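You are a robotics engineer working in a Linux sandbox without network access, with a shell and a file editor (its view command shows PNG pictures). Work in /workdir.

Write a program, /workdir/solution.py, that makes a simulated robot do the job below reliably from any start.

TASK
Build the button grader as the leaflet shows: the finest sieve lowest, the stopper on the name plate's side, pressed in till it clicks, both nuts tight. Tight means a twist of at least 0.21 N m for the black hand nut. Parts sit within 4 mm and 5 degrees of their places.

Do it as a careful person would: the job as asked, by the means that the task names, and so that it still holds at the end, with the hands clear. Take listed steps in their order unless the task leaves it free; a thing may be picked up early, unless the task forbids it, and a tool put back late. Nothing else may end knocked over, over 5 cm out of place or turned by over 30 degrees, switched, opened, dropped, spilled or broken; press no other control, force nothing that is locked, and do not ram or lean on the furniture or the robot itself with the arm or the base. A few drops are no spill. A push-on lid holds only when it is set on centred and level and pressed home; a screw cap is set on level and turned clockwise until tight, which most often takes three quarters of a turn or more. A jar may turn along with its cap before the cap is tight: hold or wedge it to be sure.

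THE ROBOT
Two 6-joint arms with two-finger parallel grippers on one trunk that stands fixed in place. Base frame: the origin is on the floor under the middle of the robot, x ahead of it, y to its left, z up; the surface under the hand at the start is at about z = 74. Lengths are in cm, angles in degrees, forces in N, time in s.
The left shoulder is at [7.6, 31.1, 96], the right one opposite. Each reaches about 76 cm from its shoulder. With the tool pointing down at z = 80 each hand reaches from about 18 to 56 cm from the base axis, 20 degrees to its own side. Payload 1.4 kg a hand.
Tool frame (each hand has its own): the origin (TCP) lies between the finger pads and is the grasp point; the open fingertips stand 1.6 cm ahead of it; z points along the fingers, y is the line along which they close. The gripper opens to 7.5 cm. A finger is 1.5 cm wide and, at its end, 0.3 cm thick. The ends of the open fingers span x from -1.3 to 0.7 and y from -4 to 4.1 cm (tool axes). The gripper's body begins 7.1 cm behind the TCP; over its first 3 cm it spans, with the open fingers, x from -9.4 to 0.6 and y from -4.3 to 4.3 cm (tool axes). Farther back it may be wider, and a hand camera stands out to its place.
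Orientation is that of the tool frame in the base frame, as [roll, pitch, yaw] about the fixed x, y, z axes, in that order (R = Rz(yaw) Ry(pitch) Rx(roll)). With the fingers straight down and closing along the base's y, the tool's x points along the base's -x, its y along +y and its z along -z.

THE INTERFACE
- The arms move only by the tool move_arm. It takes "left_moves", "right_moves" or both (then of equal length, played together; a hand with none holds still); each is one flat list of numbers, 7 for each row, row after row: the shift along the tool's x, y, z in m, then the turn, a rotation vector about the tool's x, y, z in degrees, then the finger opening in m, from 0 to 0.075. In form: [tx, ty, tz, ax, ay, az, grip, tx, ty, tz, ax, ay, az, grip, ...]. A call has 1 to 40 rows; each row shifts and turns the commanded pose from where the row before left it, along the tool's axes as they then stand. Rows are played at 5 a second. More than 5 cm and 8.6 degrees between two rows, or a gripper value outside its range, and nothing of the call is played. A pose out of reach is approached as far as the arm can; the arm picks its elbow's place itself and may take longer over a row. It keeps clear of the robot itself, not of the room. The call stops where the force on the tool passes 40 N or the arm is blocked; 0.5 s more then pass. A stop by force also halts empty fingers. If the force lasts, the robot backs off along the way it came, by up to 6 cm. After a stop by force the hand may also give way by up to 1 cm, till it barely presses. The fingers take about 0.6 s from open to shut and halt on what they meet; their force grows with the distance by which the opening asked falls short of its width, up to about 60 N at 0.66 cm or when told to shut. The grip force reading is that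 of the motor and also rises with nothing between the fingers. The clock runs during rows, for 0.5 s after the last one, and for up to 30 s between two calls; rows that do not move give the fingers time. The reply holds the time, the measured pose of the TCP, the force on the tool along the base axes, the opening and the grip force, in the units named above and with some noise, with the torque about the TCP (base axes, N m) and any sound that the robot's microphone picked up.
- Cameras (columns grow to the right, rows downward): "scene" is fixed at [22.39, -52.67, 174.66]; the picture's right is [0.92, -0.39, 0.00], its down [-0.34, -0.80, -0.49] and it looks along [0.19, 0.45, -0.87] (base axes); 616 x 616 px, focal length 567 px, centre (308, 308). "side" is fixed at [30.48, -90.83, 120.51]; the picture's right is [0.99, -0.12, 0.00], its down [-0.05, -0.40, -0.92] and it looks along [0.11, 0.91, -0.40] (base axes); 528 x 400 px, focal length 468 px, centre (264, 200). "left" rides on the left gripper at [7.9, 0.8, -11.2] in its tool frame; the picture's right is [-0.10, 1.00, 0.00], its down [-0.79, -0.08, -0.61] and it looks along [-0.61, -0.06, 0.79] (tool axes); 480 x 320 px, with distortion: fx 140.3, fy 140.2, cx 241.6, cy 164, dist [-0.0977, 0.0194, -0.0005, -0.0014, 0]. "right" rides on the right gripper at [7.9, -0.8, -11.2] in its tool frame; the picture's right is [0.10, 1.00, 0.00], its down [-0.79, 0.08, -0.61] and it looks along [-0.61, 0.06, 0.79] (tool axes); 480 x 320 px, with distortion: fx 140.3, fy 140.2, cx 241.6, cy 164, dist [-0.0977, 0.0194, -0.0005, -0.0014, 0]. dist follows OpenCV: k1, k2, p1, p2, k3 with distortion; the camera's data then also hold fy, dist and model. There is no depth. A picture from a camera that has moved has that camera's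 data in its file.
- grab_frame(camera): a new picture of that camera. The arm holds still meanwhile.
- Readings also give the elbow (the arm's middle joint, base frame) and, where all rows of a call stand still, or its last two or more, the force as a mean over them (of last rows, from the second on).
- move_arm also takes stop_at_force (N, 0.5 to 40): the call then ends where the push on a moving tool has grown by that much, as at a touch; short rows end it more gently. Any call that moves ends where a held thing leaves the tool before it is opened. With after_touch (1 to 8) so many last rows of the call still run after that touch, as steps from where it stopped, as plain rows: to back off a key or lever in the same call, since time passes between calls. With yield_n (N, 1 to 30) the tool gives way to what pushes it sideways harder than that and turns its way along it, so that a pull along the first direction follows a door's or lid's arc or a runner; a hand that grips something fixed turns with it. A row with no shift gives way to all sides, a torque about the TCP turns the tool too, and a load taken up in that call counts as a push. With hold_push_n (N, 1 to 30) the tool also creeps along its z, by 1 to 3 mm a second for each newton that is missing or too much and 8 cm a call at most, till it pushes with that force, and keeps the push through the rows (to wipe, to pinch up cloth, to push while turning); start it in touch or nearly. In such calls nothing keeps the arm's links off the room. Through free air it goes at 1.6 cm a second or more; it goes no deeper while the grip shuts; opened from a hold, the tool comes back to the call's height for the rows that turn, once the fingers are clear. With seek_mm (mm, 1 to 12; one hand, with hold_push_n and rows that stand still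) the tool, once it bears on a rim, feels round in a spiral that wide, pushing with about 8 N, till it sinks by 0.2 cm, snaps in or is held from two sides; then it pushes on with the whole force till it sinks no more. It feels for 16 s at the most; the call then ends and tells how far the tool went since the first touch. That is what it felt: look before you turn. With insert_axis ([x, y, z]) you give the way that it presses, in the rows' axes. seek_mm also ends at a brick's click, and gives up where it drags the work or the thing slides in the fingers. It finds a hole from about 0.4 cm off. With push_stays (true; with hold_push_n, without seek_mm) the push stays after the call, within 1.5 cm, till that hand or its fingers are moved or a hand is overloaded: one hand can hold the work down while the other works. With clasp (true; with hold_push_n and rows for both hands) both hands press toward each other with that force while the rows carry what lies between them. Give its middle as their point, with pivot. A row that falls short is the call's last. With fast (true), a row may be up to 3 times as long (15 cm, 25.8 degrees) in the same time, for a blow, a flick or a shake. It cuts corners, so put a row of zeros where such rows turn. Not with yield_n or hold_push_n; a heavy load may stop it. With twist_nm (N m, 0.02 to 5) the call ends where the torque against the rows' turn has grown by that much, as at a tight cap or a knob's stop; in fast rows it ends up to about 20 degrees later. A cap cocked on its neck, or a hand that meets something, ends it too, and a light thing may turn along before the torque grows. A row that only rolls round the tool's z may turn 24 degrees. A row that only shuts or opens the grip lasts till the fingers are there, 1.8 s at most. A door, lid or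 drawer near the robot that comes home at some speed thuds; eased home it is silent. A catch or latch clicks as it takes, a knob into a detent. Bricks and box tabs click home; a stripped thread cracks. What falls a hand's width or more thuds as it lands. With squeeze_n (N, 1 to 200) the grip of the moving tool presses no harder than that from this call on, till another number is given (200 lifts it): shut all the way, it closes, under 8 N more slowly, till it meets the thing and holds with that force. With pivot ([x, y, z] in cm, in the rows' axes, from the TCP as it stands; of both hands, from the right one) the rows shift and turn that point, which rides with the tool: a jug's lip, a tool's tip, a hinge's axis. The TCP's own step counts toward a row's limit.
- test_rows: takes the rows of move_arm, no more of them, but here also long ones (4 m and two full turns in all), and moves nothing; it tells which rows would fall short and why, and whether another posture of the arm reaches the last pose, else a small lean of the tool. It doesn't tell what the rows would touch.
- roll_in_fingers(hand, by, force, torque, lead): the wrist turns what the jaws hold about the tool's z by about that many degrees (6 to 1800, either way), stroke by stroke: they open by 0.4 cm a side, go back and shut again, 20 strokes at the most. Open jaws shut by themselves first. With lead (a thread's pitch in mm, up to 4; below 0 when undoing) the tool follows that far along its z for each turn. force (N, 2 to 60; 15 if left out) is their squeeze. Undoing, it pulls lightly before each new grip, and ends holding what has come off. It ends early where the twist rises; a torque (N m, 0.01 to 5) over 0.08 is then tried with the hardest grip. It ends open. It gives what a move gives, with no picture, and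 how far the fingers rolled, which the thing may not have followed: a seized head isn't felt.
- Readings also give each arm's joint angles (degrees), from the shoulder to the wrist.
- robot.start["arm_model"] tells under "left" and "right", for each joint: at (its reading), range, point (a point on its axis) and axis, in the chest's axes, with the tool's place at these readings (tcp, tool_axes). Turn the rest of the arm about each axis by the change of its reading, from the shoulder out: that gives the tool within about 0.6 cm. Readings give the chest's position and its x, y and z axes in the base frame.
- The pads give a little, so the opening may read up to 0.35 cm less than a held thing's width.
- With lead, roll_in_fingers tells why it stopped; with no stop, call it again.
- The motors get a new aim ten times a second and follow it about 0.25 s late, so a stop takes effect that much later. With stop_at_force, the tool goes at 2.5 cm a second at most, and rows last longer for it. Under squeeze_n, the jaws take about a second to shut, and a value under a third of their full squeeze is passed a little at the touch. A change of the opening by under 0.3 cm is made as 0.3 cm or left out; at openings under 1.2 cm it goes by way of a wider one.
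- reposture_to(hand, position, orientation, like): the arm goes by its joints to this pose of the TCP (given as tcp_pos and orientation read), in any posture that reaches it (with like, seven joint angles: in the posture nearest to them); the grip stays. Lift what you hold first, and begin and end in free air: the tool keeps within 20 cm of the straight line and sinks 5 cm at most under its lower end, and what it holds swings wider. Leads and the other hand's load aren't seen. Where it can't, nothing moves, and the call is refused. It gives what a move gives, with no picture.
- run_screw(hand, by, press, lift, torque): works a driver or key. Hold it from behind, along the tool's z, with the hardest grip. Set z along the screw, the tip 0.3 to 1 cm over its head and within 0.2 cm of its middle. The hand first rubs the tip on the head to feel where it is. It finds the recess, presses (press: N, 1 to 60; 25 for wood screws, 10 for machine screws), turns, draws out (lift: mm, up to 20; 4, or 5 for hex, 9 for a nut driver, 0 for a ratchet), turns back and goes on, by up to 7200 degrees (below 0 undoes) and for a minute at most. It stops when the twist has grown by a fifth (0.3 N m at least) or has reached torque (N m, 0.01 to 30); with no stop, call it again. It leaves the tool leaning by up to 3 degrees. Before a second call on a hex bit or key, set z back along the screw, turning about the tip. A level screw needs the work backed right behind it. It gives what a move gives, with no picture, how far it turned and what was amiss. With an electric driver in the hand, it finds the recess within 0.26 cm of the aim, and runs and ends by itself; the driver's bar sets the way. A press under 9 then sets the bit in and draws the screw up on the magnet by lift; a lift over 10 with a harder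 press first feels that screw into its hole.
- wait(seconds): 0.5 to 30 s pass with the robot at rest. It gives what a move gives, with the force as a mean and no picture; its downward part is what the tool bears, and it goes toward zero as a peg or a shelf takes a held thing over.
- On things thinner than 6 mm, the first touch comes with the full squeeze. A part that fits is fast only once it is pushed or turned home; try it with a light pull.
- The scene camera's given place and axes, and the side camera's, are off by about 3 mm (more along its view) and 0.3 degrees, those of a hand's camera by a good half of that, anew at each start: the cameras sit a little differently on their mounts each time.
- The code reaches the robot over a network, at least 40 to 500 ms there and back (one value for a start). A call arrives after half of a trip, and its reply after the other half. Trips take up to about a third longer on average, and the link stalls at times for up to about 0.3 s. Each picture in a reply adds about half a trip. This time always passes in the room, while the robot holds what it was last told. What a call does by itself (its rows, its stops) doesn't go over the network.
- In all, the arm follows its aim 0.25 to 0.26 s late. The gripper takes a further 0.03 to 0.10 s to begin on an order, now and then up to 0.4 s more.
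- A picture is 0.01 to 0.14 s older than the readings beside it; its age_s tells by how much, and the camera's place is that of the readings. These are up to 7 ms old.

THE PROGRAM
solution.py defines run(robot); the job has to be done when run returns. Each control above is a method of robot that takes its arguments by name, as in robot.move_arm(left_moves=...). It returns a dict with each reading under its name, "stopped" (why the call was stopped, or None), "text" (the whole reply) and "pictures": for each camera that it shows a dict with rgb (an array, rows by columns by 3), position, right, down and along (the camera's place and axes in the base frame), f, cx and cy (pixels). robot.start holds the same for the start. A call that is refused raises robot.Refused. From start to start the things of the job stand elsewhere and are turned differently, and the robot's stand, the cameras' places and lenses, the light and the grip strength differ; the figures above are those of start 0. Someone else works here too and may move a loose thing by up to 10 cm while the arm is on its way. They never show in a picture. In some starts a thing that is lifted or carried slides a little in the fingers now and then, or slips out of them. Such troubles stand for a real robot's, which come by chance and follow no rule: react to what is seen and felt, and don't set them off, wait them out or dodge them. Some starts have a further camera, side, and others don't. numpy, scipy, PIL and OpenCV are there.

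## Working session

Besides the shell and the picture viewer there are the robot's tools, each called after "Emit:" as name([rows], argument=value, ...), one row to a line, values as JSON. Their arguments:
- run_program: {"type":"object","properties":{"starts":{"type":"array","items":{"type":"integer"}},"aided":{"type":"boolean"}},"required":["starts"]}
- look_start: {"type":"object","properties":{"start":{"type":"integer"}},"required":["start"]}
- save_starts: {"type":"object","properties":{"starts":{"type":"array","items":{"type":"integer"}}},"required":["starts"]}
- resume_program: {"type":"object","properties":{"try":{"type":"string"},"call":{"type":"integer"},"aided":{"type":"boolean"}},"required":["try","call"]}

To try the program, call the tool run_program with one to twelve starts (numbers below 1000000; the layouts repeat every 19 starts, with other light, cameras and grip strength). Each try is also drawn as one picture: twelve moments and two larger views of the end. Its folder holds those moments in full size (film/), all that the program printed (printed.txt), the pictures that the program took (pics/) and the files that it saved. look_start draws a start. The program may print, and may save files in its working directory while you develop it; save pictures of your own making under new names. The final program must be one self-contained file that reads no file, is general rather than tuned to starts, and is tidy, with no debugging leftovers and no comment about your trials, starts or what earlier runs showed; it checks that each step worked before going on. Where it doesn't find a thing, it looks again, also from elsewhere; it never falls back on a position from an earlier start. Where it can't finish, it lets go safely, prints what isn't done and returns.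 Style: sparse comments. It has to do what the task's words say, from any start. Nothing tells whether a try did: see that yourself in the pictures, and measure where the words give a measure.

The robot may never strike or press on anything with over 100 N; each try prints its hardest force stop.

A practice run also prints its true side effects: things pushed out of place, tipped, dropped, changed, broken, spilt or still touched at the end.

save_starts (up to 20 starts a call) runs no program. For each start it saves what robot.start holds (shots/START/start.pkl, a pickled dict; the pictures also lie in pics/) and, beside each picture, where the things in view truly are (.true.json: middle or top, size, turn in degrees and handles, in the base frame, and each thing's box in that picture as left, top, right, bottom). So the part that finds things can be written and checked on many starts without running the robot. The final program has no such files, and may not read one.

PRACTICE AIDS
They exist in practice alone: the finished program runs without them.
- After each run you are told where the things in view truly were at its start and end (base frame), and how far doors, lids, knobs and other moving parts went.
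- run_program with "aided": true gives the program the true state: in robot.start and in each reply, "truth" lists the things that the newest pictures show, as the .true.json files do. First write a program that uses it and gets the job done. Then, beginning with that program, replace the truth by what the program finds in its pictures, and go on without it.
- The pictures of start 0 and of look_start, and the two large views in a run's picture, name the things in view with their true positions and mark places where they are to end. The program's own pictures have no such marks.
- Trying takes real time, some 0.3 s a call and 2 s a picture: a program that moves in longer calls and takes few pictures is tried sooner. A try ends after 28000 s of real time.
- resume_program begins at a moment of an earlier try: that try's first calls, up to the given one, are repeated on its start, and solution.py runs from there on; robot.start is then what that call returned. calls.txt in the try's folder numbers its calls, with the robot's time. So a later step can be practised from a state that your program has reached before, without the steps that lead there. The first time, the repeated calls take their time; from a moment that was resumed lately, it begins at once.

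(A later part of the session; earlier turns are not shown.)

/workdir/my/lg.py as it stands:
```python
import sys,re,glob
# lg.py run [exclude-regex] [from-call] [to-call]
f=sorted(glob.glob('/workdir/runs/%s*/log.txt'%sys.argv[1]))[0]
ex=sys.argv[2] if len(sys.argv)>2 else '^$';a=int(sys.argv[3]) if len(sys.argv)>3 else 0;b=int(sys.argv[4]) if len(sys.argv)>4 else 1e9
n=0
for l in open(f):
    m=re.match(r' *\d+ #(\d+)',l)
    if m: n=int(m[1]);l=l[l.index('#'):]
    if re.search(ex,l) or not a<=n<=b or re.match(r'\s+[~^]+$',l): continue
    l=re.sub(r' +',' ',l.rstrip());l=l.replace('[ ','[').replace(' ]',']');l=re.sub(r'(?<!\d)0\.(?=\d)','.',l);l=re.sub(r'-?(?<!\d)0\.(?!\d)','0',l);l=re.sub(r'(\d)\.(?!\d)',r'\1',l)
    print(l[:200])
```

```bash
cd /workdir; n=$(grep -m1 "STOPPED" runs/048_start62/log.txt | sed 's/.*#\([0-9]*\).*/\1/'); python3 my/lg.py 048_start62 'stops so far|STATE|stack true' $((n-22)) $((n+14)) | cut -c1-180; echo; n=$(grep -m1 "TROUBLE the bar does" runs/048_start85/log.txt | sed 's/.*#\([0-9]*\).*/\1/'); python3 my/lg.py 048_start85 'stops so far|STATE|stack true|reach|width' $((n-28)) $((n+130)) | cut -c1-150
```

```text
#194 sight white [276 175] rel [-51.74 6.5 .01 -.26 -.11 82.35] TRUE [-51.85 6.75 0] -8.0 0
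#200 reach 6 err [.3 .11 .43] lead [-.03 1.06 -.49 1.62 -.07 .01] [.32 .78 .28 .63 .54 .42]
#202 width .7
#203 sight white [209 128] rel [-49.48 7.14 -.02 -.6 -.61 55.71] TRUE [-49.47 7.65 0] -32.0 0
#205 sight white [197 105] rel [-48.75 6.47 2.06 -2.99 -1.91 56.23] TRUE [-48.82 6.99 2] -32.0 2 hand [-.27 .06 -.43 -1.66 -.25 -2.39]
#205 nest
#209 sight white [301 222] rel [.19 .05 4.97 -.65 .05 1.32] TRUE [.25 .16 4.9] -88.0 0 hand [-.12 .18 -.42 -.99 .1 -1.19]
#212 reach 3 err [-.05 .09 -.25] lead [-.03 .1 -.88 .6 -.08 -.11] [.32 .89 .28 .64 .54 .4]
#214 sight white [295 230] rel [-.3 -.28 4.82 -1.73 2.81 .55] TRUE [-.25 -.16 4.8] -89.0 3 hand [-.09 .21 -.44 -1.06 .17 -.84]
#216 STOPPED stopped in row 18 (left hand): the force on the tool passed its limit at 40 N (the readings are from after the stop); the commanded pose is now the measured one
#216 TEXT stopped in row 18 (left hand): the force on the tool passed its limit at 40 N (the readings are from after the stop); the commanded pose is now the measured one
#216 TROUBLE a move was stopped: stopped in row 18 (left hand): the force on the tool passed its limit at 40 N (the readings are from after the stop); the commanded pose is now the
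#216 recover
#217 set_down [61.2 25 -85.5]
#221 sight white [407 278] rel [-22.98 7.35 3.04 .45 -.03 36.69] TRUE [-22.95 7.48 3] -53.0 1 hand [-.09 .28 -.41 -.65 .32 -.53]
#222 reach 1 err [.01 -.02 -.02] lead [0 .1 -.17 .18 .39 .17] [.42 .64 .51 .41 .37 .38]
#223 let_go
#226 sight white [290 204] rel [-23.02 7.43 .01 -.03 .01 37.31] TRUE [-23 7.56 0] -53.0 0

#401 sight bar [95 71] rel [22.86 -.71 -.03 .01 .16 -57.22] TRUE [22.78 -.87 -.01] -58.0 0
#403 sight bar [94 61] rel [22.91 -.56 4.13 .1 .5 -57.37] TRUE [22.84 -.65 4.1] -58.0 0 hand [.01 .11 .05 .06 .15 -.04]
#403 enter
#406 sight bar [186 122] rel [-.11 .17 25.65 -.07 .52 -.62] TRUE [-.23 .16 25.49] -1.0 0 hand [-.06 .12 .07 -.13 .56 -.08]
#412 sight bar [94 69] rel [-.18 .08 25.53 -.42 .18 .2] TRUE [-.31 .04 25.3] .0 1 hand [-.06 .12 .08 -.15 .57 -.1]
#418 sight bar [94 66] rel [.02 .06 25.45 -.41 .04 .06] TRUE [-.1 -.02 25.19] .0 1 hand [-.06 .13 .09 -.12 .78 -.15]
#420 sight bar [94 72] rel [-.02 .06 24.01 -1.79 -1.16 .21] TRUE [-.1 -.02 23.8] .0 3 hand [-.04 .14 .1 -.06 .77 -.22]
#420 entered
#423 sight bar [85 68] rel [.11 .03 22.02 .22 .9 .09] TRUE [0 0 21.8] .0 0 hand [-.02 .14 .12 -.01 .96 -.24]
#423 let_go
#427 sight bar [250 175] rel [.09 -.02 21.99 .15 -.39 .42] TRUE [0 0 21.69] .0 2
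#429 sight bar [256 183] rel [.11 -.02 21.84 -.01 -1.22 .42] TRUE [0 0 21.69] .0 2
#429 TROUBLE the bar does not sit in its place
#429 recover
#432 == bar
#432 pick bar [42.6 5 -101.1] right 5.1 (35, -2)
#435 sight bar [296 197] rel [.14 -.04 21.9 -.32 -1.33 .45] TRUE [0 0 21.69] .0 2
#440 sight bar [239 171] rel [.14 -.04 21.9 -.42 -1.3 .39] TRUE [0 0 21.69] .0 2
#445 sight bar [85 67] rel [.16 .04 21.9 -.44 -1.04 .27] TRUE [0 0 21.69] .0 2
#447 sight bar [94 64] rel [.02 .13 26.02 -.22 -.48 .32] TRUE [-.12 .08 25.8] .0 1 hand [0 .12 .02 .25 .25 -.29]
#447 enter
#450 sight bar [194 129] rel [.07 -.01 25.48 -.45 -.64 0] TRUE [0 0 25.3] .0 1 hand [-.01 .1 0 .19 .12 -.13]
#452 sight bar [94 69] rel [.03 0 25.26 -.46 -.68 0] TRUE [-.1 -.02 25.1] .0 1 hand [-.01 .1 -.01 .24 .13 -.12]
#454 sight bar [94 71] rel [.04 .04 24.52 -1.05 -1.48 -.05] TRUE [-.12 .08 24.39] .0 2 hand [.02 .11 -.01 .25 -.01 -.17]
#454 wiggle
#456 sight bar [94 69] rel [.05 .06 24.38 .33 .01 -.26] TRUE [-.12 .08 24.19] -1.0 1 hand [.03 .11 -.01 .32 -.07 -.19]
#460 sight bar [195 129] rel [-.05 -.05 25.28 -.47 -.45 .1] TRUE [-.2 -.04 25.1] .0 1 hand [0 .1 -.01 .24 0 -.14]
#462 sight bar [94 69] rel [-.07 -.01 25.01 -.78 -.71 -.01] TRUE [-.2 -.04 24.89] .0 1 hand [0 .1 -.01 .25 .07 -.15]
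#462 wiggle
#464 sight bar [94 73] rel [.15 -.01 24.25 .05 -.13 -.2] TRUE [0 0 24.1] -1.0 1 hand [.01 .11 -.01 .28 .04 -.18]
#464 entered
#467 sight bar [84 66] rel [.18 -.07 21.9 -.01 -.12 -.12] TRUE [.02 -.1 21.8] .0 1 hand [.01 .12 -.02 .29 -.01 -.23]
#467 let_go
#471 sight bar [258 185] rel [.19 -.1 21.9 .04 -.99 0] TRUE [.02 -.1 21.69] .0 2
#473 sight bar [259 188] rel [.18 -.09 21.84 .01 -1.16 -.03] TRUE [.02 -.1 21.69] .0 2
#473 TROUBLE the bar does not sit in its place
#473 recover
#476 == bar
#476 pick bar [42.5 4.9 -101.6] right 4.9 (30, -4)
#479 sight bar [274 188] rel [.2 -.1 21.88 .04 -1.26 .01] TRUE [.02 -.1 21.69] .0 2
#482 sight bar [227 174] rel [.22 -.1 21.89 -.28 -1.25 -.02] TRUE [.02 -.1 21.69] .0 2
#487 sight bar [77 60] rel [.24 -.06 21.86 -.23 -.84 -.19] TRUE [.02 -.1 21.69] .0 2
#489 sight bar [85 67] rel [.16 .01 25.65 -.43 -1.02 -.02] TRUE [0 0 25.49] .0 2 hand [.02 .13 .01 -.11 .34 -.39]
#489 enter
#492 sight bar [175 128] rel [.01 -.07 25.56 -.44 -.69 .36] TRUE [-.2 -.04 25.39] .0 1 hand [0 .1 -.02 -.09 .15 -.18]
#497 sight bar [84 65] rel [-.03 -.01 25.07 -.63 -.68 .15] TRUE [-.2 -.04 24.89] .0 1 hand [0 .1 -.01 -.1 .3 -.19]
#499 sight bar [84 66] rel [-.06 0 25.04 -.73 -.59 .32] TRUE [-.2 -.04 24.89] .0 1 hand [-.01 .1 0 -.13 .43 -.2]
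#499 wiggle
#501 sight bar [84 61] rel [.07 .03 24.06 .17 -.17 .07] TRUE [-.12 .08 23.89] .0 1 hand [0 .1 0 -.11 .42 -.2]
#501 entered
#504 sight bar [76 54] rel [.08 -.05 21.92 .14 .35 -.25] TRUE [-.1 -.02 21.8] -1.0 0 hand [.02 .1 0 -.08 .46 -.18]
#504 let_go
#508 sight bar [235 172] rel [.05 -.06 21.91 .11 -.81 -.05] TRUE [-.1 -.02 21.69] -1.0 2
#510 sight bar [238 176] rel [.03 -.07 21.83 .09 -1.2 -.04] TRUE [-.1 -.02 21.69] -1.0 2
#510 TROUBLE the bar does not sit in its place
#510 recover
#513 == bar
#513 pick bar [42.5 5 -101.6] right 4.8 (30, -4)
#516 sight bar [275 182] rel [.03 -.07 21.87 .66 -1.27 .04] TRUE [-.1 -.02 21.69] -1.0 2
#520 sight bar [229 178] rel [.05 -.07 21.88 .26 -1.29 -.02] TRUE [-.1 -.02 21.69] -1.0 2
#525 sight bar [76 61] rel [.13 .06 21.9 -.12 -.93 .1] TRUE [-.12 .08 21.69] .0 2
#527 sight bar [86 61] rel [-.15 .31 26.03 .22 .08 0] TRUE [-.35 .24 25.69] .0 1 hand [.03 .11 .07 -.67 .83 .03]
#527 enter
#530 sight bar [171 120] rel [.17 -.08 25.36 -.37 -1.19 .32] TRUE [.02 -.1 25.19] .0 2 hand [.01 .07 -.06 -.73 .13 .31]
#535 sight bar [85 63] rel [-.12 .05 25.24 -.77 -.85 .06] TRUE [-.31 .04 25.1] .0 2 hand [.01 .07 -.04 -.66 .35 .26]
#537 sight bar [85 63] rel [-.4 .2 25.08 -.76 -.52 .17] TRUE [-.55 .2 24.99] .0 1 hand [.04 .08 -.04 -.62 .34 .21]
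#537 wiggle
#539 sight bar [85 60] rel [-.14 .25 25.02 .75 1.1 -.32] TRUE [-.25 .26 24.89] -1.0 1 hand [.03 .08 -.03 -.64 .35 .16]
#546 sight bar [172 122] rel [-.07 -.01 25.27 -.86 -.73 .16] TRUE [-.2 -.04 25.1] .0 1 hand [.01 .07 -.06 -.67 .08 .21]
#548 sight bar [85 62] rel [-.09 .01 24.96 -1.21 -.63 .14] TRUE [-.22 .06 24.89] .0 1 hand [.01 .07 -.05 -.63 .41 .19]
#548 wiggle
#550 sight bar [85 58] rel [.07 .11 24.04 .14 .04 -.04] TRUE [-.12 .08 23.89] .0 1 hand [.02 .07 -.03 -.58 .53 .16]
#550 entered
#553 sight bar [77 58] rel [.19 -.04 21.9 .27 .36 -.39] TRUE [0 0 21.8] -1.0 1 hand [.03 .06 -.04 -.57 .41 .14]
#553 let_go
#557 sight bar [236 173] rel [.16 -.04 21.91 .12 -.81 -.21] TRUE [0 0 21.69] -1.0 2
#559 sight bar [237 174] rel [.15 -.05 21.86 -.1 -1.03 -.21] TRUE [0 0 21.69] -1.0 2
#559 TROUBLE the bar does not sit in its place
#559 recover
```

```bash
cd /workdir && wc -l src/*.py && cat src/j_parts.py
```

```text
   106 src/a_head.py
    55 src/b_kin.py
   166 src/c_model.py
   247 src/d_vision.py
   100 src/e_find.py
   170 src/f_arm.py
   197 src/g_world.py
   216 src/h_plan.py
   115 src/i_moves.py
   361 src/j_parts.py
   175 src/k_base.py
   292 src/l_job.py
  2200 total


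# ---------------------------------------------------------------- picking and placing

SEATS = [(kind, pose((0, 0, 3.3 + PITCH * k))) for k, kind in enumerate(TRAYS)] \
    + [("lid", pose((0, 0, 18.3))), ("stopper", pose((0, HOLE_Y, 18.85))), ("bar", pose((0, 0, ROD_SHOULDER)))] \
    + [(kind, pose((s * ROD_X, 0, z))) for kind, z in (("buffer", 22.7), ("nut", 23.7)) for s in (1, -1)]
# Heights over its seat: where a part that is out of line is stopped, and below which it has surely entered.
ENTRY = dict(dict.fromkeys(NESTING, (0.5, 0.25)), stopper=(0.8, 0.6), bar=(3.2, 2.85), buffer=(2.0, 1.65), nut=(1.0, 0.84))
# Offsets along the hand camera's line of sight, where it judges worst.
TRIALS = (0, 0, 0.2, -0.2, 0.4, -0.4)
HOVER = 4.5
PRESS = 27
CORNERS = np.array([(1, 1), (1, -1), (-1, 1), (-1, -1)])
# How a held thing may give in the fingers, along and about the tool's axes.
SLIDE = np.array([0.1, 0.03, 0.1, 0.3, 1.5, 0.3])
Move = collections.namedtuple("Move", "cost arm pick place")


def spread(thing, shift, lean, turn, height=None):
    return np.array([shift, shift, shift if height is None else height, lean, lean, turn * (thing.shape.radius > 3)])


def seen(support, least=0.3):
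    wanted, got = support
    return got > least * wanted + 1


def gap_under(thing, G):
    """How far the highest part of a thing is over its place."""
    off = inv(G) @ thing.W
    return off[2, 3] + np.abs(off[2, :2]) @ thing.shape.high[:2] * (thing.shape.radius > 3)


def tipped(corner, offset, height, lean):
    """A tray or lid over its seat with one corner of its foot lowest, and shifted toward that corner."""
    pivot, axis = np.r_[4.8 * corner, 0], unit(np.cross(UP, np.r_[corner, 0]))
    return pose(pivot + np.r_[offset * corner, height], rot(lean * axis)) @ pose(-pivot)


def cheapest(options):
    return min((entry[0] for entry in options.values()), default=np.inf)


def best_move(picks, places):
    moves = [Move(picks[key][0] + places[key][0], key[0], picks[key][1], places[key][1]) for key in picks if key in places]
    return min(moves, key=lambda move: move.cost, default=Move(np.inf, None, None, None))


class Handler(Mover):
    def __init__(self, robot):
        super().__init__(robot)
        self.base, self.built, self.came_from = None, [], None

    @property
    def loose(self):
        return [thing for thing in self.world.things if thing.parent is None and thing is not self.base]

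    @property
    def stack(self):
        return [thing for thing in self.built if thing.kind in NESTING]

    def goal(self, kind, seat):
        """A part's seat, shifted toward the middle of the part that it nests in."""
        if not self.stack or kind not in NESTING + ("stopper",):
            return self.base.W @ seat
        T = self.stack[-1].T
        return self.base.W @ flat(*T[:2, 3], 0, 0.6 * yaw_of(T)) @ seat

    def options(self, kind, W, things, rise=HOVER, turning=False, skews=(0,), push=0):
        """The ways in which either hand can hold a thing at W."""
        found = {}
        for arm in self.arms.values():
            planner = Planner(self.world, arm, things, False, push)
            costs = planner.stroke_costs(W, rise) if turning else planner.grasp_costs(kind, W, rise, skews)
            found.update({(arm, family): entry for family, entry in costs.items()})
        return found

    def pick_options(self, thing):
        found = self.options(thing.kind, thing.W, self.others(thing))
        if cheapest(found) > 7 and thing.shape.radius > 3:
            found = self.options(thing.kind, thing.W, self.others(thing), skews=(0, 12, -12, 24, -24))
        return found

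    def seat_options(self, kind, G, things):
        if kind == "stopper":
            things = [Body(thing.W, kind="handle") if thing.kind == "lid" else thing for thing in things]
        push = PRESS * (kind == "stopper" and not self.world.latched)
        return self.options(kind, G, things, ENTRY[kind][0] + 1.0, kind == "nut", push=push)

    def others(self, thing):
        return [other for other in self.world.things if other is not thing]

    def spots(self, thing, things, count):
        """Free places on the table, most of them where both hands reach."""
        planner, random, found = Planner(self.world, self.arms["left"], things, False), np.random.default_rng(len(self.built)), []
        for attempt in range(1500):
            centre = thing.W[:2, 3] if attempt % 3 == 2 else (36, 0)
            W = flat(*random.normal(centre, np.array([7, 12]) * (1 + attempt / 500)), TABLE, random.uniform(0, 360))
            if 22 < W[0, 3] < 62 and planner.clear(thing.kind, W):
                found.append(W)
                if len(found) == count:
                    break
        return found

    def best_detour(self, thing, picks, places, later=(), keep_free=()):
        """The best place at which to set a thing down on its way, with the move that takes it there."""
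        things, best = self.others(thing), (np.inf, None, None)
        for k, W in enumerate(self.spots(thing, things + list(keep_free), 40)):
            here = self.options(thing.kind, W, things + list(later))
            first = best_move(picks, here)
            onward = best_move(here, places).cost if places else cheapest(here)
            cost = first.cost + min(onward, 40 + 0.3 * norm(W[:2, 3] - (36, 0)))
            if cost < best[0]:
                best = (cost, first, W)
            if k >= 12 and best[0] < cheapest(picks) + 12:
                break
        return best

    def sight(self, arm, thing, sigma, *cameras):
        """Measures a thing anew; returns its support."""
        self.belief.loosen(thing, sigma)
        return self.world.look(arm.name, *cameras)[1][thing]

    def forget(self, thing):
        if thing in self.built or thing is self.base and self.built:
            return
        self.world.things.remove(thing)
        if thing is not self.base:
            G = self.goal(*SEATS[len(self.built)])
            self.world.lost[thing.kind] = G if norm((G - thing.W)[:2, 3]) < 1.5 else thing.W

    def lose(self, thing, why):
        self.forget(thing)
        raise Trouble(f"the {thing.kind} {why}")

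    def pick(self, thing, move):
        """Takes a thing, whose axes are first renamed to suit the grasp at its goal."""
        arm, grasp, world = move.arm, move.place, self.world
        approach = askew(grasp.T, move.pick.skew)
        doubt = spread(thing, 0.15, 0.1, 0.6, 0.02) if on_table(thing.W) else spread(thing, 0.5, 2.5, 2.5)
        world.hang(thing, None, thing.W @ move.pick.T @ inv(grasp.T), doubt)
        self.rest(world.other(arm))
        world.views.clear()
        arm.failed.append(coordinates(thing.W @ approach))
        self.travel(arm, over(thing.W @ approach, HOVER), move.pick.opening)
        for height in (2.3, 0):
            support = self.sight(arm, thing, spread(thing, 0.05, 0, 0.2, 0), *["scene"] * (not on_table(thing.W)))
            if not seen(support) or height and on_table(thing.W) and world.has_rival(thing):
                self.lose(thing, "is not where it was")
            self.reach(arm, over(thing.W @ approach, height), 0.12 + 0.04 * height)
        self.grip(arm, 0, 6 if thing.kind == "buffer" else 200)
        if abs(arm.width - grasp.width) > 0.4:
            self.lose(thing, "was not gripped")
        thing.T = thing.W @ approach @ inv(grasp.T)
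        self.sight(arm, thing, np.maximum(spread(thing, 0.15, 0.15, 1.8, 0.015) * (1 + abs(move.pick.skew) / 10), doubt))
        arm.held, self.came_from = thing, thing.W
        world.hang(thing, arm.hand, thing.W, spread(thing, 0.06, 1.0, 0.7))
        arm.failed.pop()
        arm.unsettle(2)
        self.withdraw(arm, HOVER - 0.5)
        self.check_hold(arm)

    def check_hold(self, arm, *cameras, share=1.0):
        """Measures how the held thing lies in the fingers."""
        thing, world = arm.held, self.world
        if arm.width < 0.4:
            arm.held = None
            self.lose(thing, "has slipped out")
        if thing.shape.radius > 3:
            self.belief.loosen(thing, share * SLIDE, about=arm.hand)
        else:
            self.belief.loosen(thing, spread(thing, 0.04 * share ** 2, share, 0, 0.15 * share))
        views, support = world.look(arm.name, *cameras)
        if share == 1 and thing.shape.radius > 3 and not seen(support[thing], 0.6):
            own, twin = Belief(), Body(thing.T, arm.hand, thing.kind)
            own.reset(twin, np.zeros(6))
            own.loosen(twin, 4 * SLIDE, about=arm.hand)
            wanted, got = own.fit(views, [twin], self.others(thing) + [twin, arm.hand], WIDE)[twin]
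            if got > support[thing][1] + 0.2 * wanted:
                thing.T = twin.T
                self.belief.loosen(thing, 2 * SLIDE, about=arm.hand)
                support = self.belief.fit(views, world.things, world.scene, NARROW)
        return support[thing]

    def carry(self, arm, G, height):
        self.travel(arm, raised(G, height) @ inv(arm.held.T))
        self.check_hold(arm, "scene")
        if not seen(self.world.support[self.base], 0.25):
            self.lose(self.base, "is not where it was")

    def let_go(self, arm, parent):
        thing, arm.held = arm.held, None
        if thing:
            self.world.hang(thing, parent, thing.W, spread(thing, 0.08, 0.6, 0.8))
        self.grip(arm, min(arm.width + 1.7, 7.5))
        arm.unsettle(2)

    def withdraw(self, arm, height=3.2):
        self.slide(arm, (over if arm.place[2] < SHELF_TOP else raised)(arm.hand.W, height), 0.5)

    def set_down(self, arm, W):
        thing = arm.held
        self.travel(arm, raised(W, 3) @ inv(thing.T))
        self.check_hold(arm, "scene")
        self.reach(arm, raised(W, 0.7) @ inv(thing.T), 0.25)
        self.slide(arm, raised(W, -0.15) @ inv(thing.T), 0.2, False)
        self.let_go(arm, None)
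        self.world.hang(thing, None, flat(*thing.W[:2, 3], TABLE, yaw_of(thing.W)), spread(thing, 0.2, 0.1, 1.5, 0.02))
        self.withdraw(arm)
        if not seen(self.sight(arm, thing, np.zeros(6))):
            self.lose(thing, "did not stay where it was set down")

    def plan_fetch(self, kind, seat, detours=0):
        """The cost of bringing a part to its seat, the part, the first move and, if it goes by the table, the place."""
        parts = [thing for thing in self.loose if thing.kind == kind]
        parts = [thing for thing in parts if not on_table(thing.W)] or parts
        places = self.seat_options(kind, self.goal(kind, seat), self.others(parts[0]))
        picks = {thing: self.pick_options(thing) for thing in parts}
        thing = min(parts, key=lambda part: (best_move(picks[part], places).cost, cheapest(picks[part])))
        move = best_move(picks[thing], places)
        if move.cost > cheapest(picks[thing]) + cheapest(places) + 5 + 4 * detours:
            cost, first, W = self.best_detour(thing, picks[thing], places)
            if cost + 3 < move.cost:
                return cost, thing, first, W
        return move.cost, thing, move, None

    def fetch(self, kind, seat, plan):
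        for detours in range(1, 5):
            _, thing, move, W = plan
            if not move.arm:
                break
            self.pick(thing, move)
            if W is None:
                return move.arm
            self.set_down(move.arm, W)
            plan = self.plan_fetch(kind, seat, detours)
        raise Trouble(f"found no way to bring the {kind} to its seat")

    def wiggle(self, arm, G, radius, turn, rows=24):
        """Leads the held thing round a place in a dying spiral."""
        k = np.arange(rows + 1)
        ways = np.c_[radius * np.cos(0.8 * k), radius * np.sin(0.8 * k), 0 * k, turn * np.sin(1.15 * k)] * (1 - k[:, None] / rows)
        self.play(arm, [arm.angles(G @ flat(*way) @ inv(arm.held.T)) for way in ways], False)

    def middle(self):
        """The middle of the base; once both nuts are on, the point between them, which is seen from as near as the lid."""
        nuts = [thing.T[:2, 3] for thing in self.built if thing.kind == "nut"]
        return np.mean(nuts, 0) if len(nuts) == 2 else np.zeros(2)

    def worst_offset(self, top, seat):
        offsets = np.array([thing.T[:2, 3] for thing in self.stack] + [(inv(self.base.W @ seat) @ top.W)[:2, 3]])
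        return max(offsets - self.middle(), key=norm)

    def centre(self, arm, thing, seat, within=0.26):
        """Works the stack into line by its top part, which the hand grips."""
        for _ in range(3):
            worst = self.worst_offset(thing, seat)
            if norm(worst) < within:
                break
            top = Body(inv(arm.hand.W) @ thing.W, arm.hand, thing.kind)
            for share in (-0.06 * len(self.stack), 0.05):
                G = self.base.W @ flat(*self.middle() + share * np.clip(worst / 0.25, -1, 1), 0) @ seat
                way = unit((G - top.W)[:3, 3] * (1, 1, 0))
                for push in (0.5, 1.5, 3, 4.5, 6):
                    down = 0.7 + 8 * np.clip(gap_under(top, G) - 0.1, 0, 0.3)
                    self.play(arm, [arm.angles(G @ inv(top.T))] * 2, False, push * way - down * UP)
                    if (G - top.W)[:3, 3] @ way < 0.08:
                        break
            self.play(arm, [arm.linkage.q] * 2, False)
            self.measure_stack(arm, 0.15)

    def loosen_stack(self, shift):
        for thing in self.stack:
            self.belief.loosen(thing, spread(thing, shift, 0, 4 * shift, 0))

    def measure_stack(self, arm, shift):
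        self.loosen_stack(shift)
        if arm.held:
            self.check_hold(arm, "scene")
        else:
            self.world.look(arm.name, "scene")

    def nest(self, arm, seat):
        """Dips one corner of a tray or lid into the opening, draws it against both walls, and lays it level."""
        thing = arm.held

        def aim(*tip):
            return self.goal(thing.kind, seat) @ tipped(corner, *tip) @ inv(thing.T)

        self.carry(arm, self.goal(thing.kind, seat), 2.0)
        G, tried = self.goal(thing.kind, seat), np.zeros(4)
        for _ in range(6):
            stages = [np.array([G @ tipped(corner, *tip) @ inv(thing.T) for corner in CORNERS])
                      for tip in ((-0.3, 1.2, 4.5), (0.25, 0.1, 4.5))]
            costs = np.minimum(Planner(self.world, arm).pose_costs(arm.width, *stages), 30)
            k = np.argmin(costs + tried + 5 * CORNERS @ (inv(self.base.W) @ G)[:2, 3])
            corner, tried[k] = CORNERS[k], tried[k] + 3
            for _ in range(3):
                self.reach(arm, aim(-0.35, 1.1, 4.5))
                self.check_hold(arm, "scene", share=0.3)
                if arm.trim(aim(-0.35, 1.1, 4.5), EVEN)[1] < 0.25:
                    break
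            self.slide(arm, aim(-0.35, 0.0, 4.5), 0.15, False)
            way = [aim(*tip) for tip in ((0.25, 0.0, 4.5), (0.25, -0.15, 2), (0.2, -0.25, 0), (0, -0.2, 0))]
            self.play(arm, arm.route(np.repeat(coordinates(np.array(way)), 2, 0), 0.15), False)
            for wiggled in (False, True):
                self.measure_stack(arm, 0.05)
                if gap_under(thing, self.goal(thing.kind, seat)) < 0.3:
                    return self.centre(arm, thing, seat)
                if not wiggled:
                    self.wiggle(arm, raised(self.goal(thing.kind, seat), -0.15), 0.4, 2.5)
            self.slide(arm, raised(arm.hand.W, 1.4), 0.3)
        raise Trouble(f"the {thing.kind} would not go in")

    def enter(self, arm, seat):
        """Lines the held part up in free air and lowers it; where it lands on a rim, feels round and tries close by."""
        thing = arm.held
        blocked, entered = ENTRY[thing.kind]
        weights = (1, 1, 0.4, 0.05, 0.05, 0.16 if thing.kind == "bar" else 0.02)

        def aim(height):
            G = self.goal(thing.kind, seat)
            return shifted(G, trial * unit((G - arm.camera.W)[:3, 3] * (1, 1, 0)) + height * UP)

        self.carry(arm, self.goal(thing.kind, seat), blocked + 1.2)
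        for k, trial in enumerate(TRIALS):
            for _ in range(4):
                self.reach(arm, aim(blocked + 0.5) @ inv(thing.T), 0.07, weights)
                self.check_hold(arm, *["scene"] * (k > 0), share=0.3)
                if arm.trim(aim(blocked + 0.5) @ inv(thing.T), weights)[1] < 0.12:
                    break
            q = arm.trim(aim(entered - 0.35) @ inv(thing.T), weights)[0]
            self.play(arm, np.linspace(arm.linkage.q, q, 5)[1:], False)
            for wiggled in (False, True):
                self.check_hold(arm, share=0.3)
                if gap_under(thing, self.goal(thing.kind, seat)) < entered:
                    off = (self.goal(thing.kind, seat) - thing.W)[:3, 3] * (1, 1, 0)
                    thing.T = inv(arm.hand.W) @ shifted(thing.W, off * np.clip(1 - 0.1 / (norm(off) + 1e-6), 0, 1))
                    return
                if not wiggled:
                    self.wiggle(arm, aim(entered - 0.2), 0.3, 1.2)
            self.slide(arm, aim(blocked + 0.9) @ inv(thing.T), 0.3, False)
        raise Trouble(f"the {thing.kind} would not go in")

    def seated(self, thing, seat):
        G = self.goal(thing.kind, seat)
        off = inv(G) @ thing.W
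        turned = thing.shape.radius > 3 and abs(yaw_of(off)) > 3
        return gap_under(thing, G) < (0.25 if thing.kind in NESTING else 0.55) and norm(off[:2, 3]) < 0.4 and not turned

    def sits(self, arm, thing, seat):
        """Checks a part that was let go, which may have dropped the last bit onto its seat."""
        wanted, got = support = self.sight(arm, thing, spread(thing, 0.03, 0.2, 0.2), "scene")
        if not self.seated(thing, seat):
            W = thing.W
            self.world.hang(thing, self.base, self.goal(thing.kind, seat), spread(thing, 0.2, 1, 1.5))
            support = self.sight(arm, thing, np.zeros(6), "scene")
            if support[1] / (support[0] + 1) < got / (wanted + 1) - 0.02:
                self.world.hang(thing, self.base, W, spread(thing, 0.2, 1, 1.5))
        return seen(support, 0.1 if thing.kind == "buffer" else 0.3) and self.seated(thing, seat)
```

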